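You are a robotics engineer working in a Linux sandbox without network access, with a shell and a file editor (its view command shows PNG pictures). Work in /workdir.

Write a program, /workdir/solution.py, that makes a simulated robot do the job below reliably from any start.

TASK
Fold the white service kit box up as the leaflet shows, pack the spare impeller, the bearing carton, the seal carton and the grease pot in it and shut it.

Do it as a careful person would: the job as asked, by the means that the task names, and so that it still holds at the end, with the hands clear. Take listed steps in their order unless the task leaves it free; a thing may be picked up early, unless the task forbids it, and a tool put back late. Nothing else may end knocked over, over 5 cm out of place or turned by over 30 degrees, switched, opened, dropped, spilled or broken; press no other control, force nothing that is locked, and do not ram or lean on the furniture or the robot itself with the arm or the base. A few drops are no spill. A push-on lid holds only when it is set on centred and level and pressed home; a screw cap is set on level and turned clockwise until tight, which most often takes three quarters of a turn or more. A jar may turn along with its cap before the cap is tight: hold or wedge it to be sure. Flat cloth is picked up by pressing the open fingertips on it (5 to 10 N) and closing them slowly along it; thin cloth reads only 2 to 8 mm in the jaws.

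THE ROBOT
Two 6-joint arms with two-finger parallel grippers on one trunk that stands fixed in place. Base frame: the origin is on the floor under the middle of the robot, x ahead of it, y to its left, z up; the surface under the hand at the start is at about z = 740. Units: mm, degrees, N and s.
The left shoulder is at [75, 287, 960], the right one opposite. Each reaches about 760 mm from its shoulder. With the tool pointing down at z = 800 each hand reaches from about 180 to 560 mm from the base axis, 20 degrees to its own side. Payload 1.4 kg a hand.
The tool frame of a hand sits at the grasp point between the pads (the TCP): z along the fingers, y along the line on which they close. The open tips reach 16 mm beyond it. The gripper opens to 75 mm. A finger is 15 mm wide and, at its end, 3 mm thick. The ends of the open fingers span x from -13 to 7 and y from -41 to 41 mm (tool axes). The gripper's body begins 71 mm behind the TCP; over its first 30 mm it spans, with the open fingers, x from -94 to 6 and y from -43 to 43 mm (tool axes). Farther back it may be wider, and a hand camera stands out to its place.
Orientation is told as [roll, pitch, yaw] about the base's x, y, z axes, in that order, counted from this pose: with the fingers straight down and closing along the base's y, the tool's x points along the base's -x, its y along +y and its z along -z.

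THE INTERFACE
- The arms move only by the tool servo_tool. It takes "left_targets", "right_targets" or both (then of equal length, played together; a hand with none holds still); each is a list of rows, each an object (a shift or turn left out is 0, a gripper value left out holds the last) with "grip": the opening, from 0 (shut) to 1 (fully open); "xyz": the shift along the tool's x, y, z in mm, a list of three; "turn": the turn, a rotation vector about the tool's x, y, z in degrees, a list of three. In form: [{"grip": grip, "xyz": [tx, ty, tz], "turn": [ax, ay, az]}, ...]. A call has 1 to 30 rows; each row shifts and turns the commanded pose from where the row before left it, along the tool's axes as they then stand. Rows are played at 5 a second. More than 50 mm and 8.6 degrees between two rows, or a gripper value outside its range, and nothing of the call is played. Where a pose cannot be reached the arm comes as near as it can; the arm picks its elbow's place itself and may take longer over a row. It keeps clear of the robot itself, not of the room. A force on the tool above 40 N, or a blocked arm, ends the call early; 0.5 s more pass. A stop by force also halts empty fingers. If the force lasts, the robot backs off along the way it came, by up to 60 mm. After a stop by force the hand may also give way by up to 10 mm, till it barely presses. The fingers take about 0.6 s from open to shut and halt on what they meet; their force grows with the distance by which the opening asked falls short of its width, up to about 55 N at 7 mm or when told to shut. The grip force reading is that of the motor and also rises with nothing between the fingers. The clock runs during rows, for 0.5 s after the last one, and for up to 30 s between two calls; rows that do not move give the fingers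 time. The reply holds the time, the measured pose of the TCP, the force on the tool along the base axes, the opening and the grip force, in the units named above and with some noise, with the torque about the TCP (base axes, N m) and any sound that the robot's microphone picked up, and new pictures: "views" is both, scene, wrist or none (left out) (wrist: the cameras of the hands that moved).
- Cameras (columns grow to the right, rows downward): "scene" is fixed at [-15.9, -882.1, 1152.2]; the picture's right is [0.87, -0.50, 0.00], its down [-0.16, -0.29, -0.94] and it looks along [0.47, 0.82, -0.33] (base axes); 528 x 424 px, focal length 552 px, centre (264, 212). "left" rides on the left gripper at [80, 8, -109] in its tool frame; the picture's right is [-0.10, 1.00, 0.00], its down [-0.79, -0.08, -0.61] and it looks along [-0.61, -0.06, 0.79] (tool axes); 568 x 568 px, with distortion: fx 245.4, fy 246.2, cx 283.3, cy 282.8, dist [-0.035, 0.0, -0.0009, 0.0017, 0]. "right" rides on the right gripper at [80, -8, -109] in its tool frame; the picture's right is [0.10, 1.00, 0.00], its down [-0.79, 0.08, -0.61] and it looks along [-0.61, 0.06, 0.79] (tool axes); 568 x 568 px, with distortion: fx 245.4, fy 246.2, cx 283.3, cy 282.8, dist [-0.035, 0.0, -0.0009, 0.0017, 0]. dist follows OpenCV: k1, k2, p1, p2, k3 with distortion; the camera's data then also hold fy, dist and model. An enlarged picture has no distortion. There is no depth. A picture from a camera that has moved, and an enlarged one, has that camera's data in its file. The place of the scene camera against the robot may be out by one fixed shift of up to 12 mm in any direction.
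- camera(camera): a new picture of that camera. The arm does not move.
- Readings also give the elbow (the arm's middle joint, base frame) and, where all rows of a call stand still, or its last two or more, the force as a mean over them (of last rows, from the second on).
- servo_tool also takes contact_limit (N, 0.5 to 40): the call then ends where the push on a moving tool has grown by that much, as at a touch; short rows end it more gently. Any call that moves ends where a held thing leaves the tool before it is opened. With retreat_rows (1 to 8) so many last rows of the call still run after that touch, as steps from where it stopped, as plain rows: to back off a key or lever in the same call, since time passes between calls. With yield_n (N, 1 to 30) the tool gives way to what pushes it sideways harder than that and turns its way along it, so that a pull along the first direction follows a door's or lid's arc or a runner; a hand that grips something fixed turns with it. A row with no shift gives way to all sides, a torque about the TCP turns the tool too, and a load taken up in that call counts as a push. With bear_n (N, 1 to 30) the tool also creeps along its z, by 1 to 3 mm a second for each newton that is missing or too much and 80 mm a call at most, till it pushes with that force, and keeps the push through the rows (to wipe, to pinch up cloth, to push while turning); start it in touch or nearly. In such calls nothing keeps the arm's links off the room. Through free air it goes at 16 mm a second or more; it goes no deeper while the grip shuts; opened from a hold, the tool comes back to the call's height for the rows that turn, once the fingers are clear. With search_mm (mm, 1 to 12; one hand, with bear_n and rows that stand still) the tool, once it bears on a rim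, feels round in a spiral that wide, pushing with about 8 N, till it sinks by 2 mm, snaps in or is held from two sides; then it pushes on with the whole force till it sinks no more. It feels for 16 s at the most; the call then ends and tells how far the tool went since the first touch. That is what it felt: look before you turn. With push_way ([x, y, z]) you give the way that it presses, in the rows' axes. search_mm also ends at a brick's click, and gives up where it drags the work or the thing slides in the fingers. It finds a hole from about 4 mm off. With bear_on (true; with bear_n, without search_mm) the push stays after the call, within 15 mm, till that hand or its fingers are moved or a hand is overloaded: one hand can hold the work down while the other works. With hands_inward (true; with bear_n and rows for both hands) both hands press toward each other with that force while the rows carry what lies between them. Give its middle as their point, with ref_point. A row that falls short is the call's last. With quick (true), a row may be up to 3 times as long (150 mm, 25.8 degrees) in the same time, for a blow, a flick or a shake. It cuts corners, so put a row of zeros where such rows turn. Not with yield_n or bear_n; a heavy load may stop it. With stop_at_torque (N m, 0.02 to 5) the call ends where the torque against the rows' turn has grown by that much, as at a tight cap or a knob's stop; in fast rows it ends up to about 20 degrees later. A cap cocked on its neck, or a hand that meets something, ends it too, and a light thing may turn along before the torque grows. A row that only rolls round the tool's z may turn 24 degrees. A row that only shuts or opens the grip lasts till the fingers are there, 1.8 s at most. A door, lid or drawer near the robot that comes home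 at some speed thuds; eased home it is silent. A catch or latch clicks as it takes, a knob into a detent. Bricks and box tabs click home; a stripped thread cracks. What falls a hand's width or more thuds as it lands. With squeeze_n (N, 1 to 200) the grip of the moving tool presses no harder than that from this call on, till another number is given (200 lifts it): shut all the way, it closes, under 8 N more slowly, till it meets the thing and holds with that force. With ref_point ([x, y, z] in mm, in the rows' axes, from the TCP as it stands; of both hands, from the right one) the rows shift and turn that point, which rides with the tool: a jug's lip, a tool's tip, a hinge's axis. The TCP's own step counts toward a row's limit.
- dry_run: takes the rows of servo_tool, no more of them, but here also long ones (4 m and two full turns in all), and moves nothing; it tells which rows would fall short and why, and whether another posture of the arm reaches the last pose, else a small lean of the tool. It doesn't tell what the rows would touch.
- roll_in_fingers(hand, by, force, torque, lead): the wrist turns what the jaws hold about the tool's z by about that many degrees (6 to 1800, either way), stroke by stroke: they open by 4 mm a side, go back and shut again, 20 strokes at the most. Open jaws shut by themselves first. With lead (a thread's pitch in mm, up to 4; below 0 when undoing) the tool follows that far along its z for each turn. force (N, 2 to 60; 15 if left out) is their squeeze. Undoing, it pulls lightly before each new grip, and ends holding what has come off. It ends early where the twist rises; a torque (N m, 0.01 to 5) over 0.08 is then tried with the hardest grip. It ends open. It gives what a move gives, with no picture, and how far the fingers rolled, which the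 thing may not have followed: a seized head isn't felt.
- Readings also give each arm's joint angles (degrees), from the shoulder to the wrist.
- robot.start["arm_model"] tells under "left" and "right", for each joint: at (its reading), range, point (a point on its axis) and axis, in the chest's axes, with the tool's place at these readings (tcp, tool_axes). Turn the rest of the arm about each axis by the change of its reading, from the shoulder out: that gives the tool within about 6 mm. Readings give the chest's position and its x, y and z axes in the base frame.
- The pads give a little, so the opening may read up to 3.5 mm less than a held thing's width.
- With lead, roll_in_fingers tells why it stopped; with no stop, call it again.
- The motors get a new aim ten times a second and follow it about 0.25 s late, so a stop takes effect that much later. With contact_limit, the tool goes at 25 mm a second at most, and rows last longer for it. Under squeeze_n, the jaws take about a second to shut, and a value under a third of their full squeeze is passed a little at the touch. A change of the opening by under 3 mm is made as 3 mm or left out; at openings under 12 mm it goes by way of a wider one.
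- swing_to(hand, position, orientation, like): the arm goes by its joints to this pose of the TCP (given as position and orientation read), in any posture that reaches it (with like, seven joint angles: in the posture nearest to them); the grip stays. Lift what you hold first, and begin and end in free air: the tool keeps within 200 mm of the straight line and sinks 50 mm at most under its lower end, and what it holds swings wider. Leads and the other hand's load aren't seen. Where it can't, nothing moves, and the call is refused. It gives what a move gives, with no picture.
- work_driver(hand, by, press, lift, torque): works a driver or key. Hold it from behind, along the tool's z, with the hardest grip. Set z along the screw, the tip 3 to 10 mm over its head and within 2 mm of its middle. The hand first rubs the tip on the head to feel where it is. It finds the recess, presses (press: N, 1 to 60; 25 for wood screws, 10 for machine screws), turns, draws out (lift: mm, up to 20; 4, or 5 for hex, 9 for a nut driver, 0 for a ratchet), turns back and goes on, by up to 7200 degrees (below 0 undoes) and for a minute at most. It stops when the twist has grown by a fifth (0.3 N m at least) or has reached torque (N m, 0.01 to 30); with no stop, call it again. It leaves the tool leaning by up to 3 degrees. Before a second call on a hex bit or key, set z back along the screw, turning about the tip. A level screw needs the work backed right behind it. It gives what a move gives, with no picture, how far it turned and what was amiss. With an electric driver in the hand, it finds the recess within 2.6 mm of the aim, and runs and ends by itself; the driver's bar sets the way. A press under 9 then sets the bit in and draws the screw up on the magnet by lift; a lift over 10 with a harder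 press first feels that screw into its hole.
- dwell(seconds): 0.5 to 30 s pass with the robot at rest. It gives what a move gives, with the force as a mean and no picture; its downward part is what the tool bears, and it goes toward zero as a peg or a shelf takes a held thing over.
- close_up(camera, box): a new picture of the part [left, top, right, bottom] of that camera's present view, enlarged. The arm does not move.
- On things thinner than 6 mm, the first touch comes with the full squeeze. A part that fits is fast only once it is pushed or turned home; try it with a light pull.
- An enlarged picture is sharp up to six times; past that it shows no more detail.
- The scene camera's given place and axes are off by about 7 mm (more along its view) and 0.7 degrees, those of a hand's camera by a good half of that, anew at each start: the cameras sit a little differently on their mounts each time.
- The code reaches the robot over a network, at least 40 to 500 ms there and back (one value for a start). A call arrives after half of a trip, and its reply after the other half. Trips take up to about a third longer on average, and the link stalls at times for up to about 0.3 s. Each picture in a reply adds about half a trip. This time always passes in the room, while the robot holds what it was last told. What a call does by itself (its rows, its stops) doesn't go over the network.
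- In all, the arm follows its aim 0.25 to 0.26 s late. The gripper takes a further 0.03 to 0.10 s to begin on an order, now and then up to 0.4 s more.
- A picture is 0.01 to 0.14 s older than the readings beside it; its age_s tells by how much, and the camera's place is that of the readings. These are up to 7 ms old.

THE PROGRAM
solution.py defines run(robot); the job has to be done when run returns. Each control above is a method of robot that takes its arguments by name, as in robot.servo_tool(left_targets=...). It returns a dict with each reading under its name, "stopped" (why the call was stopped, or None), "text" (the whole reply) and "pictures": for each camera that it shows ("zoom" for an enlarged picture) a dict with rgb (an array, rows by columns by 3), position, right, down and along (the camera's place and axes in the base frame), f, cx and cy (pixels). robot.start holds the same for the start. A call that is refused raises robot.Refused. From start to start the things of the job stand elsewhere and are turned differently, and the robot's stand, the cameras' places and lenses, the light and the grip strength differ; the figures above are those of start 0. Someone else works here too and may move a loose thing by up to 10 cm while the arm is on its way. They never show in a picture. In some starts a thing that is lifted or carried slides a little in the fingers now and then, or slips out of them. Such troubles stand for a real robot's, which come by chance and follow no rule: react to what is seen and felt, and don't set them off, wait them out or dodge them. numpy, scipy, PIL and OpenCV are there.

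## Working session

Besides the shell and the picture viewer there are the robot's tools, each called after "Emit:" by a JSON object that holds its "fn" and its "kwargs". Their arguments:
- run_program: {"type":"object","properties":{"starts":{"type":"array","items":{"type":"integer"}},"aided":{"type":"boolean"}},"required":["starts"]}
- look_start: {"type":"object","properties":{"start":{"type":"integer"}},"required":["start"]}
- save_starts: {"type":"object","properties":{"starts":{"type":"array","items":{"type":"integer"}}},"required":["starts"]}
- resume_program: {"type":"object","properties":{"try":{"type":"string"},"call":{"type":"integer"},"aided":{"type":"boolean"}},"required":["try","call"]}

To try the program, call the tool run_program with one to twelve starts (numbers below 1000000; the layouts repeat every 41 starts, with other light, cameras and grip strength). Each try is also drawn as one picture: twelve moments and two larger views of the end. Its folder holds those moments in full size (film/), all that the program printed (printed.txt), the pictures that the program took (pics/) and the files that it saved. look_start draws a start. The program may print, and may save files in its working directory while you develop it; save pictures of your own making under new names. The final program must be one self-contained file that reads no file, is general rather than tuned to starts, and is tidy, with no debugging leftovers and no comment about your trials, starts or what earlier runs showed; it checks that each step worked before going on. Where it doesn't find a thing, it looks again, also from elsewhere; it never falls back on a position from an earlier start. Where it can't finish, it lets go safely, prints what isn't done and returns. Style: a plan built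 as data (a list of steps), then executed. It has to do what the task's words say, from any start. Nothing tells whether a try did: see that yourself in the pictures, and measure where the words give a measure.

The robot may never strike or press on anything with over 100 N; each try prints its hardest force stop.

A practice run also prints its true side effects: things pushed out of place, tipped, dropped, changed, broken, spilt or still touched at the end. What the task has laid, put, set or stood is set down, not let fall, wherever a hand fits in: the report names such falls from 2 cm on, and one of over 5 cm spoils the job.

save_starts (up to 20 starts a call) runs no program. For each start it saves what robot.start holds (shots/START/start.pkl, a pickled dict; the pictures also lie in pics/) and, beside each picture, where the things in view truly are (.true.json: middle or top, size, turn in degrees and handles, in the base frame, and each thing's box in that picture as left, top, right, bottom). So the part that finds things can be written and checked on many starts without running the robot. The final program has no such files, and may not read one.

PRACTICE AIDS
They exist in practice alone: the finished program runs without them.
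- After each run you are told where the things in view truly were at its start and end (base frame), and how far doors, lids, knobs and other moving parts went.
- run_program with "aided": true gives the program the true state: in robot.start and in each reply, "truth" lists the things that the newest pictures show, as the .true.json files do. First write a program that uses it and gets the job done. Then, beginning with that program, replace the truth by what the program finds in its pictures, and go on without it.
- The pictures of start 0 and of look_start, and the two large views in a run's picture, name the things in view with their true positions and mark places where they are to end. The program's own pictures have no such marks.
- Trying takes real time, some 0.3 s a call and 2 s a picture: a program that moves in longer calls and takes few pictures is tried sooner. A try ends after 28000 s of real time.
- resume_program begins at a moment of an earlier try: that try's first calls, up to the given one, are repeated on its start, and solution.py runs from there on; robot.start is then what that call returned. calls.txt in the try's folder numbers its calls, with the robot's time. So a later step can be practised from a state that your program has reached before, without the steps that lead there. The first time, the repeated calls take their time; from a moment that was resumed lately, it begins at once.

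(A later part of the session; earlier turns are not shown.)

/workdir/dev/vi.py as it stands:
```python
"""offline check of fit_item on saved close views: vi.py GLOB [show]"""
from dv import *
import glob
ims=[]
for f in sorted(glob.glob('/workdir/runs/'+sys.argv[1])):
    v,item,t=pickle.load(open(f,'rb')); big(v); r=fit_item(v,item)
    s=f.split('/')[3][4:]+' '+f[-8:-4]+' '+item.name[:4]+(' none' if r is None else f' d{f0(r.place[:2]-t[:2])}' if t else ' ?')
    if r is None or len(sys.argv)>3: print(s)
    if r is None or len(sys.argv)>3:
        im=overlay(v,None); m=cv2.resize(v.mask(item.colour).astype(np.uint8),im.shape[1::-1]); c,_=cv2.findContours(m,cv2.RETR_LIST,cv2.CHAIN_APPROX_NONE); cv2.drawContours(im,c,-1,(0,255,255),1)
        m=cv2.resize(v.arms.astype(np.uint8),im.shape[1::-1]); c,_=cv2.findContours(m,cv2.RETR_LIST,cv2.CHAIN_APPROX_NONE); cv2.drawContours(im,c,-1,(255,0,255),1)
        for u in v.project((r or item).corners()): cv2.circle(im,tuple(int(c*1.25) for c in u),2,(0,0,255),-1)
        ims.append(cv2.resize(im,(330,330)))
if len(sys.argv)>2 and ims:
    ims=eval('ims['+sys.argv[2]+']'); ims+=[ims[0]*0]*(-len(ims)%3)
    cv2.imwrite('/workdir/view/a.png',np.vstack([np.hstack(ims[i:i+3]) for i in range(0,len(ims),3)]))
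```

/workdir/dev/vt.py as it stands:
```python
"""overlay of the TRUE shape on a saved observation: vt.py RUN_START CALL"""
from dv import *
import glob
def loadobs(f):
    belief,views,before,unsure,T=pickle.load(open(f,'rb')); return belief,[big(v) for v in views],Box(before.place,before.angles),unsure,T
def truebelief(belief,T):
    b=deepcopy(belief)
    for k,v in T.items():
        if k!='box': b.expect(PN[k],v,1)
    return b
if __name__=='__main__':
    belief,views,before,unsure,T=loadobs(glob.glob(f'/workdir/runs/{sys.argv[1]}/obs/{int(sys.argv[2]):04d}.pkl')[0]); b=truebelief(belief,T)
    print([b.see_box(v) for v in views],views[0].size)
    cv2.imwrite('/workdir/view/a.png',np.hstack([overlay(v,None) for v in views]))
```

```bash
cd /workdir; cat src/p2_sight.py
```

```text
# --------------------------------------------------------------------------- seeing

def rim_samples():
    """Points along the panels' rims: place, outward normal, panel and whether the rim is cut."""
    rims = []
    for i, panel in enumerate(PANELS):
        for k, (a, b) in enumerate(zip(panel.corners, np.roll(panel.corners, -1, 0))):
            rims.append((a, b, panel.normals[k], i, k not in panel.creases))
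    for s in (-1, 1):
        rims.append(([36 * s, -77.1, CARD / 2], [70 * s, -77.1, CARD / 2], -Y, 0, True))
    samples = []
    for a, b, normal, i, cut in rims:
        a, b = np.array(a, float), np.array(b, float)
        count = int((norm(b - a) - 3) / 5)
        for t in (np.arange(count) + 0.8) / (count + 0.6):
            p = a + (b - a) * t
            on_tab = PANELS[i].name == "inner wall" and p[1] < -192 and 33 < abs(p[0]) < 73
            if not on_tab:
                samples.append((p, normal, i, cut))
    return [np.array(column) for column in zip(*samples)]


def lineage():
    """For each panel, the creases that move it."""
    table = np.zeros((len(PANELS), len(PANELS)), bool)
    for i, panel in enumerate(PANELS[1:], 1):
        table[i] = table[INDEX[panel.parent]]
        table[i, i] = True
    return table


RIM, RIM_NORMAL, RIM_PANEL, RIM_CUT = rim_samples()
MOVED_BY = lineage()


def tints(rgb):
    """Colours as red against green, blue against green and brightness, in logarithms."""
    red, green, blue = parts(np.log(rgb + 6))
    return np.stack([red - green, blue - green, (red + green + blue) / 3], -1)


COLOURS = {     # tests on a pixel's tints, counted from those of the table
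    "table": lambda red, blue, light: (abs(red) < 0.08) & (abs(blue) < 0.08) & (abs(light + 0.12) < 0.58),
    "card": lambda red, blue, light: (abs(red - 0.17) < 0.15) & (abs(blue + 0.19) < 0.17) & (red - blue > 0.15) & (light > -0.2),
    "black": lambda red, blue, light: (light + blue - red < -0.75) & (abs(red - 0.1) < 0.25) & (blue > -0.4),
    "green": lambda red, blue, light: (red < -0.2) & (blue < -0.25),
    "orange": lambda red, blue, light: (red > 0.4) & (blue < -0.5),
    "red": lambda red, blue, light: (red > 0.5) & (blue > -0.4)}


class View:
    """A picture with its camera's place."""

    def __init__(self, picture):
        self.rgb = np.asarray(picture["rgb"], np.float32)
        self.eye = np.array(picture["position"], float)
        self.axes = np.c_[picture["right"], picture["down"], picture["along"]]
        self.focal = np.array([picture["f"], picture.get("fy", picture["f"])])
        self.centre = np.array([picture["cx"], picture["cy"]])
        self.dist = picture.get("dist", [0] * 5)
        self.size = np.array(self.rgb.shape[1::-1])
        self.arms = None        # the pixels that the arms may cover
        self.source = None      # the camera's name, the link angles and the camera's stated mount
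        self.table = None       # the table's tints in this camera
        self.masks = {}

    @cached_property
    def red(self):
        return gaussian_filter(self.rgb[..., 0], 0.6)

    @cached_property
    def bright(self):
        return max(np.percentile(self.red, 97), 120)

    def mask(self, colour):
        if colour not in self.masks:
            shades = tints(cv2.GaussianBlur(self.rgb, (0, 0), 0.8)) - self.table
            self.masks.update({name: test(*parts(shades)) for name, test in COLOURS.items()})
        return self.masks[colour]

    def at(self, image, points):
        """An image's values where these points show, and 0 where they don't."""
        pixels = np.clip(self.project(points) + 0.5, 0, self.size - 1).astype(int)
        return image[pixels[..., 1], pixels[..., 0]] * self.shows(points)

    def table_tints(self):
        """The table is the bluest large thing ahead of the robot."""
        points = grid(range(340, 700, 10), range(-500, 500, 10), TABLE)
        rgb = np.stack([self.at(self.rgb[..., k], points).ravel() for k in range(3)], 1)
        shades = tints(rgb[rgb.max(1) > 80])
        blue = shades[:, 1] - shades[:, 0]
        return np.median(shades[(blue >= np.percentile(blue, 70)) & (blue <= np.percentile(blue, 95))], 0)

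    def project(self, points):
        d = (points - self.eye) @ self.axes
        x, y = parts(d[..., :2] / np.maximum(d[..., 2:], 1))
        k1, k2, p1, p2, _ = self.dist
        rr = np.minimum(x * x + y * y, 4)
        gain = 1 + k1 * rr + k2 * rr * rr
        bent = [x * gain + 2 * p1 * x * y + p2 * (rr + 2 * x * x), y * gain + p1 * (rr + 2 * y * y) + 2 * p2 * x * y]
        return np.stack(bent, -1) * self.focal + self.centre

    def rays(self, pixels):
        matrix = np.array([[self.focal[0], 0, self.centre[0]], [0, self.focal[1], self.centre[1]], [0, 0, 1]])
        xy = cv2.undistortPoints(np.array(pixels, float).reshape(-1, 1, 2), matrix, np.array(self.dist, float))[:, 0]
        return np.c_[xy, np.ones(len(xy))] @ self.axes.T

    def on_level(self, pixels, z):
        rays = self.rays(pixels)
        return self.eye + rays * ((z - self.eye[2]) / rays[:, 2:])

    def shows(self, points, border=0):
        d, pixels = points - self.eye, self.project(points)
        ahead = d @ self.axes[:, 2] > np.maximum(20, 0.5 * norm(d))
        return ahead & (pixels > border).all(-1) & (pixels < self.size - 1 - border).all(-1)

    def mark_arms(self, segments, cell=8):
        pixels = grid(*(np.arange(cell / 2, size + cell / 2, cell) for size in self.size[::-1]), 0)[..., 1::-1]
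        rays = unit(self.rays(pixels))
        lengths = (self.eye[2] - TABLE) / np.maximum(-rays[:, 2:], 0.25)
        ends = self.eye + np.stack([35 * rays, lengths * rays], 1)
        covered = (segment_gaps(ends[:, None, None], segments) < RADII + 4).any((1, 2)).reshape(pixels.shape[:2])
        self.arms = covered.repeat(cell, 0).repeat(cell, 1)[:self.size[1], :self.size[0]]

    def window(self, points, spare):
        """The square part of the picture that shows these points with some mm to spare."""
        pixels = np.clip(self.project(points[:, None] + spare * np.r_[np.eye(3), -np.eye(3)]).reshape(-1, 2), 0, self.size)
        width = np.clip(np.ptp(pixels, axis=0).max(), 95, self.size.min())
        corner = np.clip((pixels.min(0) + pixels.max(0) - width) / 2, 0, self.size - width)
        return [*corner, *corner + width]


def search_box(views, box, xs, ys, yaws):
    """The place, among these, at which the box's shape covers the most card and the least table."""
    flat = grid(range(-168, 169, 24), range(-216, 370, 24), CARD / 2).reshape(-1, 3)
    gaps = Box((0, 0, 0), 0 * box.angles).distances(flat + TABLE * Z)
    inside = np.array([box.point(p, PANELS[i].name) for p, i in zip(flat, gaps.argmin(0))])[gaps.min(0) < 0]
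    around = box.point(grid(range(-180, 181, 20), range(-230, 380, 20), 0).reshape(-1, 3))
    around = around[abs(box.distances(around).min(0) - 20) < 12]
    places = grid(xs, ys, yaws).reshape(-1, 3)
    scores = np.zeros(len(places))
    for view in views:
        evidence = cv2.GaussianBlur(view.mask("card") - view.mask("table").astype(np.float32), (0, 0), 2)
        bare = around[np.isinf(box.hits(view.eye, around)).all(0)]
        local, signs = box.local(np.r_[inside, bare]), np.r_[np.ones(len(inside)), -2 * np.ones(len(bare))]
        for yaw in yaws:
            chosen = places[:, 2] == yaw
            points = local @ turn(Z, yaw).T + (places[chosen] * [1, 1, 0] + TABLE * Z)[:, None]
            scores[chosen] += view.at(evidence, points) @ signs
    return places[scores.argmax()]


def find_box(views, box, yaws, reach=220):
    """The box's rough place, from a coarse search and a finer one."""
    steps = np.arange(-reach, reach + 1, 20)
    x, y, yaw = search_box(views, box, box.place[0] + steps, box.place[1] + steps, yaws)
    steps = np.arange(-4, 5)
    return search_box(views, box, x + 5 * steps, y + 5 * steps, yaw + 1.5 * steps)


def bare_table(views, points):
    """Whether any of the views shows the table at these points."""
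    return np.any([view.at(view.mask("table"), points) for view in views], 0)


def find_bench(views, box):
    """Find the table's near edge and the leaflet's foot where the bare table ends."""
    cell = 4
    points = grid(np.arange(100, 1000, cell), np.arange(-640, 641, cell), TABLE)
    blank = box.distances(points.reshape(-1, 3)).min(0).reshape(points.shape[:2]) < 8
    bare = bare_table(views, points)
    share = bare[:, abs(points[0, :, 1]) < 480].mean(1)
    edge = max(range(6, 80), key=lambda i: share[i:i + 3].sum() - share[i - 6:i].sum())
    half = LEAFLET_WIDTH / 2
    outside = np.r_[grid((-18, -6), np.linspace(-half, half, 20), 0).reshape(-1, 3),
                    grid((10, 30, 50), (-half - 10, half + 10), 0).reshape(-1, 3)]
    inside = grid((6, 20, 50), np.linspace(8 - half, half - 8, 20), 0).reshape(-1, 3)
    places, best = grid(np.arange(480, 860, cell), np.arange(-300, 301, 10), TABLE).reshape(-1, 3), (-np.inf,)
    for yaw in range(-30, 31, 2):
        cells = ((places[:, None] + np.r_[outside, inside] @ turn(Z, yaw).T - points[0, 0]) / cell + 0.5).astype(int)
        free = (bare | blank)[np.minimum(cells[..., 0], len(bare) - 1), cells[..., 1]]
        scores = free[:, :len(outside)].sum(1) - free[:, len(outside):].sum(1)
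        best = max(best, (scores.max(), *places[scores.argmax(), :2], yaw))
    roomy = cv2.erode(bare.astype(np.uint8), np.ones((21, 21)), borderValue=0)[::6, ::6] > 0
    return Bench(points[edge, 0, 0], np.array(best[1:], float), points[::6, ::6][roomy])


def find_item(views, item, bench):
    """Where the views agree on a patch of the item's colour and size on table or card, or None."""
    cell = 4
    points = grid(np.arange(bench.edge - 60, 900, cell), np.arange(-700, 701, cell), TABLE + (item.foot + item.height) / 2)
    distance = norm(grid(range(-14, 15), range(-14, 15), 0)) * cell
    disc, ring = (part / part.sum() for part in (distance < 0.45 * item.width, abs(distance - item.width / 2 - 22) < 6))
    scores = 0
    for view in views:
        own, table, card = (view.at(view.mask(colour) & ~view.arms, points).astype(np.float32) for colour in (item.colour, "table", "card"))
        patch = np.maximum(cv2.filter2D(own, -1, disc - 1.5 * ring), 0)
        scores += patch * cv2.filter2D(table + card, -1, ring) - 0.5 * cv2.filter2D(table, -1, disc)
    scores[bench.leaflet_room(points) < 0] = 0
    return points.reshape(-1, 3)[scores.argmax()] * [1, 1, 0] + TABLE * Z if scores.max() > 0.15 else None


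def fit_item(view, item):
    """Fit an item's outline to the patch of its colour near where it should be; None if that fails."""
    scale = view.focal[0] / norm(item.place - view.eye)
    ring = item.place + np.array([(45 * cosd(a), 45 * sind(a), 0) for a in range(0, 360, 5)])
    view.table = np.r_[view.table[:2], np.percentile(view.at(tints(view.rgb)[..., 2], ring), 60) + 0.2]
    patch = (view.mask(item.colour) & ~view.arms).astype(np.uint8)
    patch = cv2.morphologyEx(patch, cv2.MORPH_OPEN, np.ones((int(scale) + 1,) * 2))
    count, labels, stats, middles = cv2.connectedComponentsWithStats(cv2.dilate(patch, np.ones((int(10 * scale),) * 2)))
    off = norm(middles - view.project(item.place + Z * item.height / 2)) / scale
    near = [k for k in range(1, count) if off[k] < 45 and stats[k, cv2.CC_STAT_AREA] > (20 * scale) ** 2]
    if not near:
        return None
    pixels = np.argwhere(np.isin(labels, near) & (patch > 0))[:, ::-1]
    ways = np.array([(cosd(a), sind(a)) for a in range(0, 360, 10)])
    extents = (pixels @ ways.T).max(0)

    def placed(x):
        return replace(item, place=np.array([x[0], x[1], item.place[2]]), yaw=x[2])

    def misses(x):
        return ((view.project(placed(x).corners()) @ ways.T).max(0) - extents) / scale - x[3]

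    middle = view.on_level(pixels.mean(0), item.place[2] + item.height / 2)[0]
    fit = min((least_squares(misses, [*middle[:2], yaw, 0], loss="soft_l1") for yaw in (1, 31, 61)), key=lambda fit: fit.cost)
    return placed(fit.x) if abs(fit.x[3]) < 3.5 and np.std(fit.fun) < 2.5 else None


@dataclass
class Rims:
    """Points of the panels' rims that a picture should show."""
    index: np.ndarray
    points: np.ndarray
    out: np.ndarray         # the way off the panel
    along: np.ndarray
    thickness: np.ndarray   # of the cut face as seen, mm
    lit: np.ndarray         # whether the panel's face looks up, and so is brighter than all beside it


def visible_rims(view, box, chosen):
    """Those of the chosen rim points at which the shade should change."""
    index = np.flatnonzero(chosen)
    panels, cut = RIM_PANEL[index], RIM_CUT[index]
    turns = box.turns[panels]
    points, out = apply(turns, RIM[index]) + box.shifts[panels], apply(turns, RIM_NORMAL[index])
    inner = np.sign(((view.eye - box.shifts) * box.turns[:, :, 2]).sum(1))[:, None]
    faces = box.turns[:, :, 2] * inner
    points = points + (faces[panels] - out * inner[panels] * ~cut[:, None]) * CARD / 2
    sight, distance = unit(view.eye - points), norm(view.eye - points)
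    facing, thickness = (sight * faces[panels]).sum(1), np.maximum((sight * out).sum(1), 0) * CARD * cut
    seen = view.shows(points, 8) & (facing > 0.17) & ~view.at(view.arms, points)
    seen &= box.hits(view.eye, points - 2 * out).min(0) > 1 - 2 / distance
    behind = box.hits(view.eye, points + 3.5 * unit(out - sight * (sight * out).sum(1)[:, None]))
    unlike = np.isinf(behind.min(0)) | (abs(faces[behind.argmin(0), 2] - faces[panels, 2]) > 0.5)
    seen &= unlike | (thickness * view.focal[0] / distance > 0.9) | (cut & (panels == 0))
    return Rims(*(a[seen] for a in (index, points, out, cross(turns[:, :, 2], out), thickness, faces[panels, 2] > 0.8)))


def rim_steps(view, rims, reach):
    """Look across each rim for the change of shade: pixel normal, offset of the change and whether there is one.

    The picture gets darker where a cut face begins, or brighter where it ends."""
    pixels = view.project(rims.points)
    tangent = unit(view.project(rims.points + rims.along) - pixels)
    normal = tangent[:, ::-1] * [1, -1]
    normal *= np.sign(((view.project(rims.points + rims.out) - pixels) * normal).sum(1))[:, None]
    span = int(np.ceil(reach.max())) + 2
    offsets = np.arange(-2 * span, 2 * span + 1) / 2

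    def drops(skip):
        spots = pixels[:, None] + normal[:, None] * (offsets + skip[:, None])[..., None]
        red = np.mean([map_coordinates(view.red, parts(spots + way * tangent[:, None])[::-1], order=1, mode="nearest") for way in (-1.5, 0, 1.5)], 0)
        return (red[:, :-4] - red[:, 4:]) / (np.maximum(red[:, :-4], red[:, 4:]) + 20), red[:, :-4]

    (darker, inner), (beyond, _) = drops(0 * rims.thickness), drops(rims.thickness * view.focal[0] / norm(rims.points - view.eye))
    step = np.where(rims.lit[:, None], darker * (inner > 0.55 * view.bright), np.maximum(darker, 0) - np.minimum(beyond, 0))
    offsets = offsets[2:-2]
    best = (np.minimum(step, 0.3 + 0.1 * step) * np.exp(-(offsets / reach[:, None]) ** 2)
            * (abs(offsets) <= reach[:, None])).argmax(1)
    rows = np.arange(len(best))
    for _ in range(2):
        best = np.clip(best, 1, len(offsets) - 2)
        best = best - 1 + np.stack([step[rows, best + k] for k in (-1, 0, 1)]).argmax(0)
    best = np.clip(best, 1, len(offsets) - 2)
    a, b, c = (step[rows, best + k] for k in (-1, 0, 1))
    return normal, offsets[best] + np.clip(0.25 * (a - c) / (a - 2 * b + c - 1e-6), -0.5, 0.5), b > np.where(rims.lit, 0.1, 0.07)


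def moved_rims(creases):
    return MOVED_BY[:, [INDEX[name] for name in creases]].any(1)[RIM_PANEL]


def rim_score(views, box, creases):
    """How well the rims that these creases move match the pictures."""
    score = 0.0
    for view in views:
        rims = visible_rims(view, box, moved_rims(creases))
        if len(rims.index):
            reach = np.maximum(2, 2.2 * view.focal[0] / norm(rims.points - view.eye))
            _, offset, found = rim_steps(view, rims, reach)
            score += (found * np.clip(1.1 - 0.5 * (offset / reach) ** 2, 0, 1) - 0.45).sum()
            score -= (view.at(view.mask("table"), rims.points - 6 * rims.out) * np.where(rims.lit, 1, 0.3)).sum()
    return score


def find_shape(views, boxes, creases):
    """Starting from each of these shapes, turn crease after crease to where the most rim shows."""
    found = []
    for start in boxes:
        def score(bent, names):
            return rim_score(views, bent, names) - np.minimum(((bent.angles - start.angles) / 10) ** 2, 7).sum()
        box = start
        for coarse in (True, False):
            for name in sorted(creases, key=INDEX.get):
                angles = box.angle(name) + (np.arange(-120, 121, 3) if coarse else np.arange(-6, 6.1, 1.5))
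                box = max((box.folded({name: angle}) for angle in angles if -22 < angle < 122), key=lambda bent: score(bent, [name]))
        found.append((score(box, creases), box))
    return max(found, key=lambda entry: entry[0])[1]


ARM_SPREAD = [0.6, 0.7, 0.8, 1.8, 1.5, 2.8,     # joint offsets, degrees
              2, 2, 2, 0.6, 1.2,                # shift and tilt of the shoulder
              3, 3, 3.5, 0.3, 0.3, 0.3]         # shift and turn of the camera on its mount
SLOT = {"left": slice(0, 17), "right": slice(17, 34), "scene": slice(34, 40)}
PLACE, ANGLES = slice(40, 43), slice(43, 43 + len(PANELS))
SILHOUETTE_TIP = np.array([3.7, FULL_OPENING / 2 + 2.5, TIP])


class Belief:
    """A Kalman filter over the errors of the arms and cameras and the state of the box."""

    def __init__(self):
        self.x = np.zeros(ANGLES.stop)
        self.cov = np.diag(np.r_[ARM_SPREAD * 2, [9] * 3, [0.7] * 3, [8, 8, 3], [0.03] * len(PANELS)] ** 2)

    @property
    def box(self):
        return Box(self.x[PLACE], self.x[ANGLES])

    def loosen(self, index, value, spread):
        if value is not None:
            self.x[index] = value
        self.cov[index, :] = self.cov[:, index] = 0
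        self.cov[index, index] = spread ** 2

    def expect(self, name, angle, spread):
        self.loosen(ANGLES.start + INDEX[name], angle, spread)

    def nudged(self, shift, yaw):
        """The box may have slid by about this much."""
        self.cov[PLACE, PLACE] += np.diag([shift, shift, yaw]) ** 2

    def true_pose(self, hand, q, x=None):
        """Where the tool is when the links stand at the angles q, offsets aside."""
        errors = (self.x if x is None else x)[SLOT[hand]]
        p, axes = chain(hand, q + errors[:6])[:2]
        tilt = spin([*errors[9:11], 0])
        return shoulder(hand) + errors[6:9] + tilt @ (p - shoulder(hand)), tilt @ axes

    def link_angles(self, hand, p, axes):
        """The inverse of true_pose."""
        errors = self.x[SLOT[hand]]
        tilt = spin([*errors[9:11], 0])
        return joints_for(hand, shoulder(hand) + (p - shoulder(hand) - errors[6:9]) @ tilt, tilt.T @ axes) - errors[:6]

    def camera(self, name, q, mount, x):
        """A camera's true place and axes; mount is its stated pose on the tool or in the room."""
        errors = x[SLOT[name]][-6:]
        p, axes = (np.zeros(3), np.eye(3)) if name == "scene" else self.true_pose(name, q, x)
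        return p + axes @ (mount[0] + errors[:3]), axes @ spin(errors[3:]) @ mount[1]

    def absorb(self, jacobian, prior, change, information):
        """Take in a fit whose parameters had this prior covariance and moved by `change`."""
        gain = self.cov @ jacobian.T
        self.x += gain @ np.linalg.solve(prior, change)
        self.cov -= gain @ np.linalg.solve(np.eye(len(prior)) + information @ prior, information) @ gain.T
        self.cov = (self.cov + self.cov.T) / 2

    def see_fingers(self, view):
        """The two open fingertips in the hand's own picture tell how its camera sits."""
        hand, _, mount = view.source
        dark = cv2.morphologyEx((view.rgb.max(2) < 100).astype(np.uint8), cv2.MORPH_OPEN, np.ones((5, 5)))
        labels = cv2.connectedComponents(dark)[1]
        local = copy(view)

        def pixels(x):
            errors = x[SLOT[hand]][-6:]
            local.eye, local.axes = mount[0] + errors[:3], spin(errors[3:]) @ mount[1]
            return local.project(SILHOUETTE_TIP * [[1, -1, 1], [1, 1, 1]]).ravel()

        found, middle = [], view.size[0] // 2
        for half, left in ((labels[:, :middle], 0), (labels[:, middle:], middle)):
            root = half[-5][half[-5] > 0]
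            if not len(root):
                return False
            rows, columns = np.nonzero(half == np.bincount(root).argmax())
            found += [columns[rows <= rows.min() + 4].mean() + left, rows.min() - 0.5]
        miss = found - pixels(self.x)
        jacobian = np.array([pixels(self.x + 0.01 * e) - pixels(self.x) for e in np.eye(len(self.x))]).T * 100
        total = jacobian @ self.cov @ jacobian.T + np.eye(4) * 1.5 ** 2
        if miss @ np.linalg.solve(total, miss) > 25:
            return False
        gain = self.cov @ jacobian.T @ np.linalg.inv(total)
        self.x += gain @ miss
        self.cov -= gain @ jacobian @ self.cov
        return True

    def see_box(self, view, unsure=()):
        """Fit the box's rims to a picture, but for those that unsure creases move.

        Returns the share of them that was found, or None if hardly any is in view."""
        name, q, mount = view.source
        eye, axes = self.camera(name, q, mount, self.x)
        jacobian = np.zeros((9 + len(PANELS), len(self.x)))
        jacobian[6:, PLACE.start:] = np.eye(3 + len(PANELS))
        for i in range(SLOT[name].start, SLOT[name].stop):
            moved = self.camera(name, q, mount, self.x + 0.01 * np.eye(len(self.x))[i])
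            jacobian[:6, i] = np.r_[moved[0] - eye, rotvec(moved[1] @ axes.T)] * 100
        noise = np.r_[[0.5] * 3, [0.12] * 3, [0.02] * 3, [0.02] * len(PANELS)] ** 2
        prior = jacobian @ self.cov @ jacobian.T + np.diag(noise)
        start = np.r_[np.zeros(6), self.x[PLACE.start:]]
        y, spread, inverse = start.copy(), prior, np.linalg.inv(prior)
        for share in (0.3, 0.4, 0.5, 0.6, 1, 1, 1):
            view.eye, view.axes = eye + y[:3], spin(y[3:6]) @ axes
            box = Box(y[6:9], y[9:])
            rims = visible_rims(view, box, ~moved_rims(unsure))
            index, points = rims.index, rims.points
            if len(index) < 12:
                return None
            pixels = view.project(points)
            gradient = np.stack([view.project(points + 0.1 * e) - pixels for e in np.eye(3)], -1) * 10
            motion = np.einsum("nij,nkj->nki", gradient, self.rim_motion(view, box, index, points))
            tangent = unit(view.project(points + rims.along) - pixels)
            across = np.einsum("nki,ni->nk", motion, tangent[:, ::-1] * [1, -1])
            doubt = np.sqrt(np.einsum("nk,kl,nl->n", across, spread, across))
            scale = np.maximum(norm(gradient[:, 0]), 1)
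            normal, offset, found = rim_steps(view, rims, np.clip(2.5 * doubt + 1.5 * scale, 3, 45))
            across = np.einsum("nki,ni->nk", motion, normal)
            sigma = scale * np.where(RIM_CUT[index], np.where(rims.lit, 0.9, 1.4), 2.5)
            move = np.zeros(len(y))
            for width in (3, 1.5, 0.8, 0.5, 0.4):
                miss = (offset - across @ move) / (0.5 * sigma + 0.5 * doubt * max(width - 0.5, 0))
                weight = found / sigma ** 2 / (1 + miss ** 2) ** 2
                information = across.T @ (across * weight[:, None])
                move = np.linalg.solve(information + inverse, across.T @ (weight * offset) + inverse @ (start - y))
            y += move
            spread = (1 - share) ** 2 * spread + np.linalg.inv(information + inverse)
        good = found & (abs(offset - across @ move) < 0.9 * sigma)
        view.marks = points, good, index, offset / scale
        if good.sum() >= max(12, 0.45 * len(good)):
            self.absorb(jacobian, prior, y - start, information)
        return good.mean()

    @staticmethod
    def rim_motion(view, box, index, points):
        """How rim points move against the camera with each parameter of the fit."""
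        count, degree = len(points), np.pi / 180
        hinges = np.array([box.point(panel.hinge, panel.name) for panel in PANELS])
        axes = np.array([box.way(panel.axis, panel.name) for panel in PANELS])
        return np.concatenate([
            np.broadcast_to(-np.eye(3), (count, 3, 3)),
            -cross(np.eye(3)[None], (points - view.eye)[:, None]) * degree,
            np.broadcast_to(np.eye(3)[:2], (count, 2, 3)),
            cross(Z, points - box.origin)[:, None] * degree,
            cross(axes[None], points[:, None] - hinges) * degree * MOVED_BY[RIM_PANEL[index]][..., None]], 1)
```

```bash
cd /workdir/dev; OMP_NUM_THREADS=1 python3 vi.py '079*/obs/item*.pkl' ':6'
```

```text
start0 0580 impe none
start0 0599 impe none
start0 0607 impe none
start0 0615 impe none
start0 0623 impe none
start0 0631 impe none
start0 0639 impe none
start0 0647 impe none
start0 0661 impe none
start0 0669 impe none
start0 0677 impe none
start0 0684 impe none
start0 0691 impe none
start0 0699 impe none
start0 0707 impe none
start0 0720 impe none
start0 0726 impe none
start0 0733 impe none
start0 0740 impe none
start0 0746 impe none
start0 0752 impe none
start0 0758 impe none
start0 0772 impe none
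start0 0779 impe none
start0 0785 impe none
start0 0792 impe none
start0 0800 impe none
start0 0807 impe none
start0 0814 impe none
start0 0827 impe none
start0 0834 impe none
start0 0842 impe none
start0 0850 impe none
start0 0858 impe none
start0 0866 impe none
start0 0874 impe none
start10 0529 impe none
```

View /workdir/view/a.png

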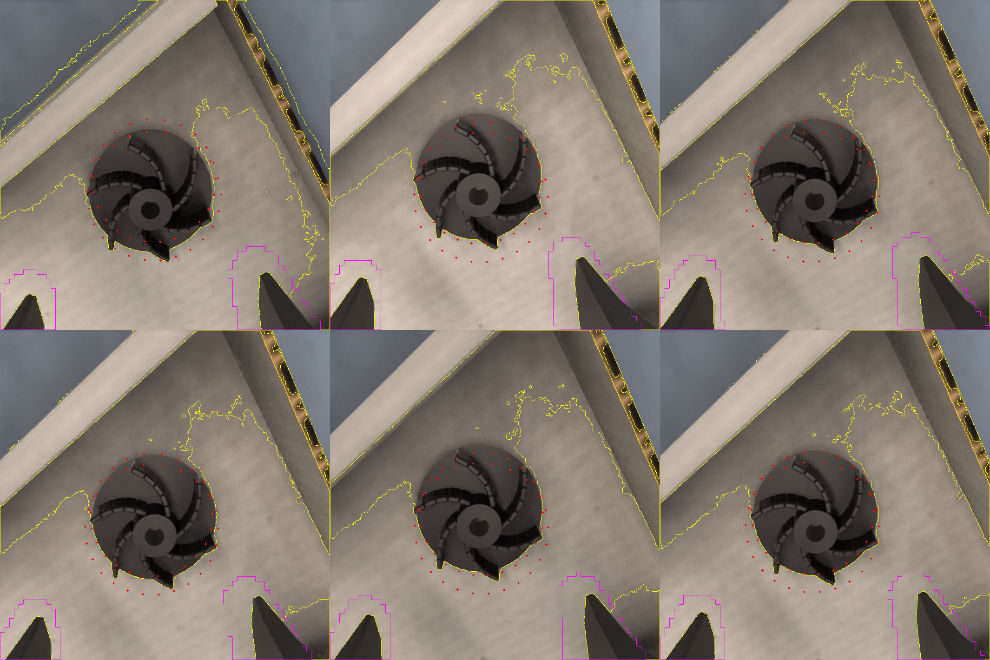

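```bash
cd /workdir; cat dev/vb.py dev/mont.py | head -50; ls runs/079_start2/fit | awk -F_ '$1>=385 && $1<=465' | tr '\n' ' '; python3 - <<'EOF'
import cv2,glob,numpy as np
fs=[glob.glob(f'/workdir/runs/079_start{s}/fit/{n:04d}_*')[-1] for s,n in ((2,391),(2,393),(2,409),(2,426),(2,441),(10,440))]
print(fs)
ims=[cv2.resize(cv2.imread(f),(440,440),interpolation=cv2.INTER_AREA) for f in fs]
cv2.imwrite('/workdir/view/a.png',np.vstack([np.hstack(ims[:3]),np.hstack(ims[3:])]))
EOF
```

```text
"""offline fit_box on saved observations: vb.py GLOB"""
from dv import *
import glob
seen=None
for f in sorted(glob.glob('/workdir/runs/'+sys.argv[1]+'*/obs/[0-9]*.pkl')):
    if len(sys.argv)>2 and not any(c in f for c in sys.argv[2:]): continue
    belief,views,before,unsure,T=pickle.load(open(f,'rb')); views=[big(v) for v in views]; before=Box(before.place,before.angles); t0=time.time()
    key=(f[:-8],str(T))
    if key==seen: continue
    seen=key
    share,b=fit_box(belief,views,before,unsure); B=b.box; o=[]
    for k,v in sorted(T.items()):
        if k=='box': o.append('d'+f0(change_to(Box((v[0],v[1],v[3]),B.angles),B.place)))
        elif PN[k] in unsure or abs(B.angle(PN[k])-v)>4: o.append(f'{k}={v:.0f}/{B.angle(PN[k]):.0f}')
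    bad=share<.75 or any(abs(B.angle(PN[k])-v)>3 for k,v in T.items() if k!='box')
    if bad or len(sys.argv)>2: print(f.split('/')[3][4:],f[-8:-4],f's{share:.2f}',*o,f'{time.time()-t0:.1f}s',flush=True)
    cv2.imwrite('/workdir/view/a.png',np.hstack([overlay(v,None) for v in views]))
import sys,glob,cv2,numpy as np
run=sorted(glob.glob('/workdir/runs/*'))[-1] if len(sys.argv)<2 or sys.argv[1]=='-' else glob.glob(f'/workdir/runs/{sys.argv[1]}*')[0]
pat=sys.argv[2] if len(sys.argv)>2 else 'zoom'
f=sorted(x for p in pat.split(',') for x in glob.glob(f'{run}/pics/*{p}*.png'))
if len(sys.argv)>3: f=eval('f['+sys.argv[3]+']') if ':' in sys.argv[3] else [f[int(i)] for i in sys.argv[3].split(',')]
w=int(sys.argv[4]) if len(sys.argv)>4 else 400; nc=min(len(f),max(1,1600//w))
ims=[]
for x in f:
    a=cv2.imread(x); s=min(w/a.shape[1],w*.85/a.shape[0]); a=cv2.resize(a,None,fx=s,fy=s,interpolation=cv2.INTER_AREA); c=np.zeros((int(w*.85)+1,w,3),np.uint8); c[:a.shape[0],:a.shape[1]]=a; cv2.putText(c,x.split('/')[-1][:-4],(3,14),0,.45,(0,255,255)); ims.append(c)
ims+=[ims[0]*0]*(-len(ims)%nc)
cv2.imwrite('/workdir/view/a.png',np.vstack([np.hstack(ims[i:i+nc]) for i in range(0,len(ims),nc)])); print(run,len(f))
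0386_left_57.jpg 0386_right_80.jpg 0391_left_67.jpg 0391_right_75.jpg 0393_left_18.jpg 0401_left_80.jpg 0401_right_86.jpg 0404_left_54.jpg 0409_left_31.jpg 0418_left_78.jpg 0418_right_86.jpg 0421_left_58.jpg 0426_left_40.jpg 0441_left_76.jpg 0441_right_77.jpg 0443_left_73.jpg 0448_left_63.jpg 0463_left_80.jpg 0463_right_60.jpg ['/workdir/runs/079_start2/fit/0391_right_75.jpg', '/workdir/runs/079_start2/fit/0393_left_18.jpg', '/workdir/runs/079_start2/fit/0409_left_31.jpg', '/workdir/runs/079_start2/fit/0426_left_40.jpg', '/workdir/runs/079_start2/fit/0441_left_76.jpg', '/workdir/runs/079_start10/fit/0440_right_42.jpg']
```

View /workdir/view/a.png

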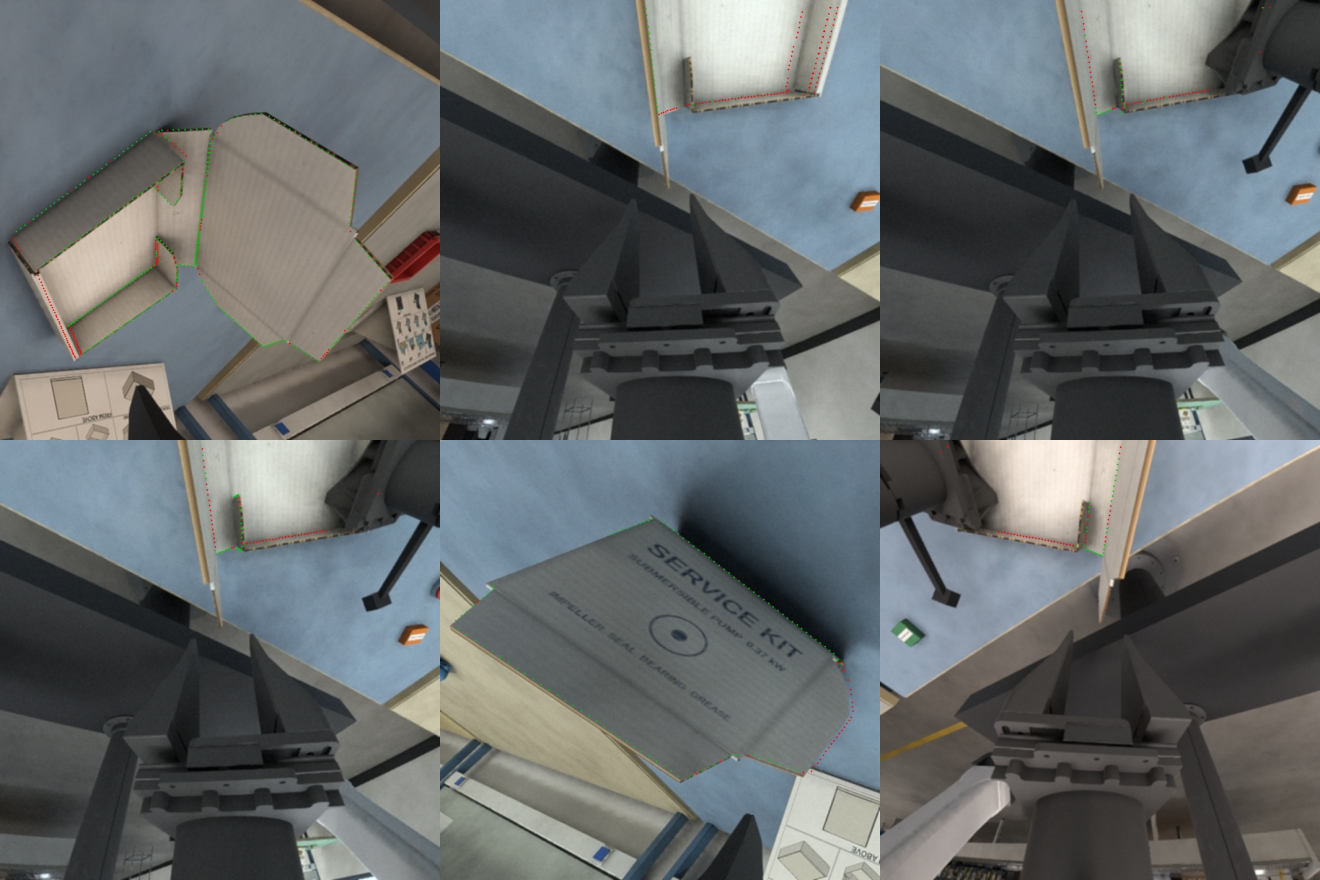

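```bash
cd /workdir/dev; export OMP_NUM_THREADS=1; python3 vb.py 079 2>&1 | cut -c1-150; python3 vt.py 079_start2 441
```

```text
start0 0261 s0.85 RFE=90/94 RS=86/88 d-2,1,0 0.9s
start0 0278 s0.78 LBE=91/91 LS=86/86 d-2,1,0 0.9s
start0 0296 s0.78 RBE=91/89 RS=87/88 d-2,2,-1 0.9s
start0 0325 s0.76 FW=15/15 IW=-1/-2 RBE=73/89 WT=-1/0 d-2,2,-1 1.2s
start0 0359 s0.83 FW=90/92 IW=94/95 LS=89/89 RFE=90/94 RS=89/90 WT=85/79 d-1,3,0 1.9s
start0 0371 s0.80 RFE=90/94 d-1,3,0 0.2s
start0 0391 s0.75 BW=1/4 IW=100/94 LID=6/2 RBE=78/73 RFE=90/94 WT=79/85 d1,1,-0 1.4s
start0 0411 s0.70 BW=21/23 LID=8/4 RBE=86/79 RFE=90/94 d0,3,-0 1.5s
start0 0433 s0.85 BW=48/49 LID=41/40 RFE=90/94 d-1,3,0 1.4s
start0 0445 s0.81 RFE=90/94 d-2,2,0 0.2s
start0 0467 s0.77 BW=40/40 LID=37/37 RFE=90/94 RW=88/89 d-2,2,-0 1.6s
start0 0489 s0.87 BW=35/34 LID=31/32 LW=88/88 RFE=90/94 d-1,2,-0 1.6s
start0 0501 s0.85 RFE=90/94 d-2,3,0 0.2s
start0 0523 s0.20 BW=23/22 FL=44/-15 LID=30/37 RFE=90/94 d-18,25,13 1.8s
start0 0540 s0.86 RFE=90/94 d-1,2,-0 0.2s
start0 0562 s0.85 BW=23/15 FL=57/58 LID=27/27 RFE=90/94 d-1,3,-0 1.9s
start0 0583 s0.58 BW=14/22 RFE=90/94 d-1,3,-1 0.2s
start10 0247 s0.83 RFE=91/94 RS=85/87 d8,-1,0 0.9s
start10 0347 s0.84 FW=90/91 IW=100/87 LS=89/88 RS=90/91 WT=79/86 d7,1,-0 2.0s
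start10 0359 s0.76 d8,1,-0 0.2s
start10 0379 s0.73 BW=23/23 LID=-1/-0 RFE=90/94 d8,1,-0 1.4s
start10 0396 s0.14 BW=48/15 LID=39/34 RFE=90/94 d-3,-45,-8 1.3s
start10 0433 s0.75 RFE=90/94 d8,1,-0 0.1s
start10 0456 s0.74 BW=42/39 LID=33/36 RFE=90/94 RW=88/90 d9,-2,0 1.5s
start10 0478 s0.76 BW=44/40 FL=-4/-0 LID=30/35 LW=89/66 RFE=90/94 d10,-2,0 1.5s
start10 0490 s0.77 FL=-4/-0 RFE=90/94 d8,0,-0 0.1s
start10 0513 s0.88 BW=36/36 FL=55/56 LID=29/29 RFE=90/94 d8,1,-0 1.7s
start10 0532 s0.87 RFE=90/94 d6,1,-0 0.2s
start19 0271 s0.83 RFE=90/94 RS=84/85 d-1,-6,-1 0.8s
start19 0288 s0.82 LBE=90/90 LS=84/83 d-1,-6,-1 0.9s
start19 0305 s0.80 RBE=91/89 RS=84/85 d-1,-5,-1 0.9s
start19 0331 s0.80 FW=7/7 IW=-1/-1 WT=-2/-0 d-1,-6,-1 1.3s
start19 0355 s0.81 FW=16/15 IW=0/-1 WT=0/3 d-1,-5,-1 1.3s
start19 0390 s0.79 FW=52/54 IW=61/49 LS=84/83 RS=84/85 WT=52/60 d-1,-3,-1 1.8s
start19 0426 s0.78 FW=51/45 IW=16/54 LS=82/80 RFE=87/94 RS=82/82 WT=32/32 d-2,-4,-1 2.0s
start19 0462 s0.84 FW=38/40 IW=16/11 LS=79/79 RS=82/82 WT=33/35 d-2,-5,-1 1.9s
start19 0474 s0.80 IW=16/11 d-1,-4,-1 0.2s
start19 0508 s0.78 FW=27/28 IW=22/15 LS=79/79 RS=84/85 WT=37/44 d-1,-5,-1 2.0s
start2 0320 s0.86 FW=90/91 IW=100/85 LS=90/91 RS=89/89 WT=79/86 d-10,-1,0 1.8s
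start2 0332 s0.74 d-9,0,-0 0.2s
start2 0352 s0.74 BW=23/24 LID=-1/-2 d-10,0,-0 1.3s
start2 0369 s0.10 BW=48/108 LID=39/35 d-12,53,14 1.2s
start2 0386 s0.69 d-12,0,-0 0.1s
start2 0441 s0.77 BW=40/41 LID=33/31 LW=88/36 d-8,2,0 1.4s
start2 0463 s0.71 BW=44/42 FL=-4/-0 LID=29/30 RW=88/93 d-9,2,1 1.5s
start2 0475 s0.87 FL=-4/-0 d-9,-2,-0 0.1s
start2 0498 s0.89 BW=33/33 FL=55/52 LID=32/31 d-9,-2,-0 1.7s
start2 0518 s0.89 d-9,-1,-0 0.2s
start2 0540 s0.89 d-9,-1,0 0.2s
start2 0561 s0.87 d-9,-1,-0 0.2s
start2 0579 s0.87 d-10,-1,-0 0.2s
start2 0621 s0.51 BW=88/107 FL=84/118 LID=95/75 d-7,15,-0 1.6s
start2 0626 s0.88 BW=88/87 FL=84/68 LID=95/95 d-8,0,-0 1.5s
[np.float64(0.5266666666666666), np.float64(0.4)] [568 568]
```

View /workdir/view/a.png

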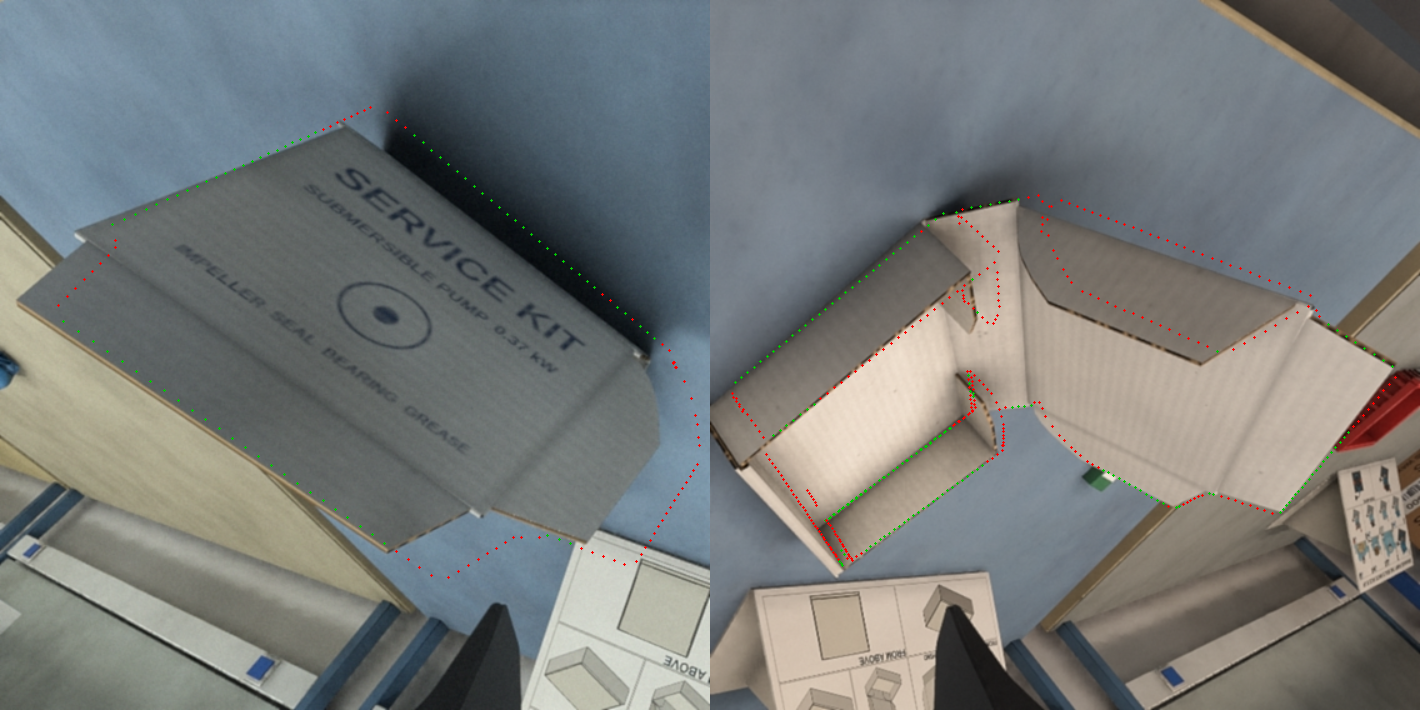

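```bash
cd /workdir; dev/seg 079_start2 418 441; dev/seg 079_start2 579 626; dev/seg 079_start0 371 391
```

```text
SEEN 418 t947 s0.82 BW=47 LID=38 LW=0 @426,-33,40 d-8,0,-0
  pair ('left', (((-123.0), 274), -1, 0, 0, -20), ((-55, -45), 225, 0.1, 0.4))
420tr l@-130,135,208 e-7,-3,-2 F1,2,-1 w40/0
LOOK 421 0.58
422tr r@-71,-55,52 e1,3,-2 F0,-1,-0 w0/39
423la r@-54,-46,13 e1,-1,-0 F3,-1,-1 w0/39
424la r@-57,-47,1 e-2,-2,-2 F2,0,-5 w0/39
425la r@-57,-47,1 e1,-1,0 F-1,0,-17 w0/39
LOOK 426 0.40
427tw l@-129,134,173 e-6,-1,-1 F0,0,-1 w40/0
428tw l@-130,133,172 e-7,-2,-3 F0,0,-2 w2/44 LW=-2
429tw l@-126,129,172 e-6,-2,-2 F1,-3,1 w2/43 LW=22 LID=36
430tw l@-116,126,173 e-4,-3,-2 F1,2,-1 w2/44 LW=48 LID=34
431tw l@-102,127,174 e-3,-5,-1 F-1,3,-1 w2/44 LW=74
432tw l@-87,137,172 e-1,-4,-1 F-1,3,1 w2/44 LW=99 LID=31
433tw l@-72,152,167 e1,-3,-2 F-1,2,0 w2/44 LW=125
434tw l@-64,172,159 e1,-1,-1 F-1,2,0 w2/44 LW=150 FL=-8 LID=28
436tw l@-91,135,208 e1,-5,4 F0,0,0 w22/0 box424,-33,741,41,0 FL=-1 LW=88 LID=33
437__ r@-69,-59,53 e5,0,1 F-1,0,0 w0/39
438tr l@120,358,260 e-1,-1,-0 F-2,1,0 w75/0 BW=40
439tr r@-290,-131,258 e0,1,-2 F-1,1,-1 w75/0 box433,-56,741,46,0
SEEN 441 t1003 s0.77 BW=40 LID=33/31 LW=88/36 @433,-56,46 d-8,2,0
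STEP 441 fold the right wing in
  pair ('left', (((123.0), 274), 1, 0, 0, 0), ((-55, -45), 225, 0.1, 0))
SEEN 579 t1314 s0.87 @393,-23,-4 d-10,-1,-0
STEP 579 shut the lid
  pair ('left', (-30, 1, 0, -30), (-25, -1, 0))
580tr l@-30,209,107 e0,-2,-3 F2,1,-0 w0/41
582tr r@-26,-76,96 e-1,2,-3 F0,0,-1 w27/0
583la r@-27,-76,62 e-2,2,-2 F0,-1,-0 w27/0
584la r@-28,-76,52 e-3,2,-2 F-1,0,-3 w28/0
585la r@-27,-76,51 e1,1,-1 F-1,-1,-3 w28/2
587sh l@-32,210,106 e-2,-2,-4 F-2,-1,1 w0/40
588sh l@-31,181,87 e-1,-2,-3 F0,-2,-0 w0/40
589sh l@-31,166,96 e-1,-3,-1 F-2,0,1 w0/40
590sh l@-32,149,85 e-2,-4,1 F0,-1,-1 w0/39 LID=36 BW=37
591sh l@-32,133,69 e-2,-7,2 F1,-1,-1 w0/40 LID=41 BW=42
592sh l@-32,127,52 e-2,-5,2 F-1,-1,-0 w0/40 BW=47
593sh l@-29,109,64 e1,-5,1 F0,0,0 w0/40 BW=65
594sh l@-33,92,65 e-3,-3,-3 F-1,-1,2 w0/40 BW=80
595sh l@-31,75,64 e-1,-1,-4 F2,-3,-0 w0/40 BW=90 LID=55
596sh l@-29,51,78 e1,-7,5 F-1,-1,0 w0/40 box395,-28,741,-5,0 IW=99 LID=59 BW=87 FL=56 bea437,-3,751,-94,0 sea342,-59,752,-95,0 gre
597sh l@-28,22,91 e2,-8,5 F0,0,-0 w0/40 FL=55 BW=90
598sh l@-28,5,94 e2,2,-4 F2,-5,-2 w0/41 LID=63
599sh l@-27,-8,100 e3,8,-5 r2,1,1 F2,-6,-3 w0/40
600sh l@-28,-9,100 e2,2,-4 r2,0,1 F-3,-2,-2 w0/40
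601sh r@-25,-83,50 e0,-5,-4 F0,3,1 w30/0 box395,-33,741,-4,0 FL=61 BW=88 imp354,-2,752,53,0 bea437,-7,751,-94,0 sea343,-65,752,-94
602sh r@-25,-85,50 e0,-7,-4 F0,4,1 w36/0 FL=74 BW=85
603sh r@-24,-85,51 e1,-7,-3 F2,3,0 w38/0 box395,-35,741,-4,0 LID=61 FL=91
604sh l@-27,-16,89 e3,-3,-9 F0,-4,-4 w0/40 LID=74 FL=96 LBE=89
605sh l@-27,-19,84 e3,-2,-4 F2,-4,-7 w0/40 FL=100 BW=88
606sh l@-26,-21,67 e4,0,-10 F2,-3,-5 w0/40 LID=85 FL=98 BW=87
607sh l@-26,-22,63 e4,0,-6 F2,-5,-9 w0/40 LID=87
608sh r@-22,-91,100 e3,-1,-2 F0,-1,1 w39/0 box393,-42,741,-4,0 LID=93 FL=86 imp352,-12,752,53,0 bea435,-17,751,-94,0 sea340,-77,75
609__ r@-21,-98,157 e4,5,1 F0,0,0 w39/0
610sh l@-29,-28,50 e1,-4,-4 F3,-4,-8 w0/40 FL=85
611sh l@-28,-28,49 e2,-5,-5 F2,-4,-14 w0/40 WT=81
613sh l@-29,-29,48 e1,-6,-6 F2,-1,-10 w0/40 LS=90 BW=88
614sh l@-29,-29,48 e1,-5,-6 F2,-2,-6 w0/40
615sh l@-29,-29,50 e1,-6,-4 F1,-2,-4 w0/40
616sh l@-31,-28,66 e-1,-5,-3 F0,-2,2 w0/40 FL=84
617sh l@-29,33,173 e1,-4,-1 F0,1,0 w0/40
SEEN 626 t1387 s0.88 BW=88 FL=84/68 LID=95 @393,-42,-4 d-8,0,-0
END 626 1386.6
SEEN 371 t790 s0.80 RFE=90/94 @374,9,162 d-1,3,0
  pair ('left', ('right side', -15, -1, 55), (((-14.9), (113.4)), 90, -0.2, 0.4))
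372tr l@98,-55,59 e1,-3,-1 F0,0,-2 w30/0
375tr r@-31,130,52 e-1,0,-1 F0,1,-1 w0/40
376la r@-15,115,12 e0,2,-1 F1,0,-1 w0/40
377la r@-14,115,3 e1,2,0 F0,-2,-5 w0/40
378la r@-14,115,3 e0,0,-0 F0,2,-13 w0/40
380ti l@102,-15,35 e5,0,1 F0,1,-2 w30/0
381ti l@97,-15,34 e0,0,-0 F0,1,-4 w2/28
382ti l@98,37,118 e1,-24,13 r-4,0,-0 F-1,9,-4 w2/29 box364,-17,823,163,43 BW=17 RBE=75 LID=26 IW=100 WT=80
384ti l@100,-2,68 e3,-16,-12 r-5,0,1 F3,-1,5 w2/28 box369,5,772,164,15 BW=7 RBE=78 LID=9
385__ r@-35,128,55 e-5,-2,2 F-1,0,1 w0/40 box362,-10,782,163,12 BW=4
386ti l@95,-52,61 e-2,0,1 F0,0,0 w30/0 box368,7,741,163,0 BW=1 RS=90 LID=6
389tr r@-13,344,263 e1,0,3 F0,1,1 w74/0
SEEN 391 t847 s0.75 BW=1/4 IW=100/94 LID=6/2 RBE=78/73 RFE=90/94 WT=79/85 @368,7,163 d1,1,-0
  pair ('left', ('right side', -15, -1, 55), (((-14.9), (113.4)), 90, -0.2, 0.4))
```

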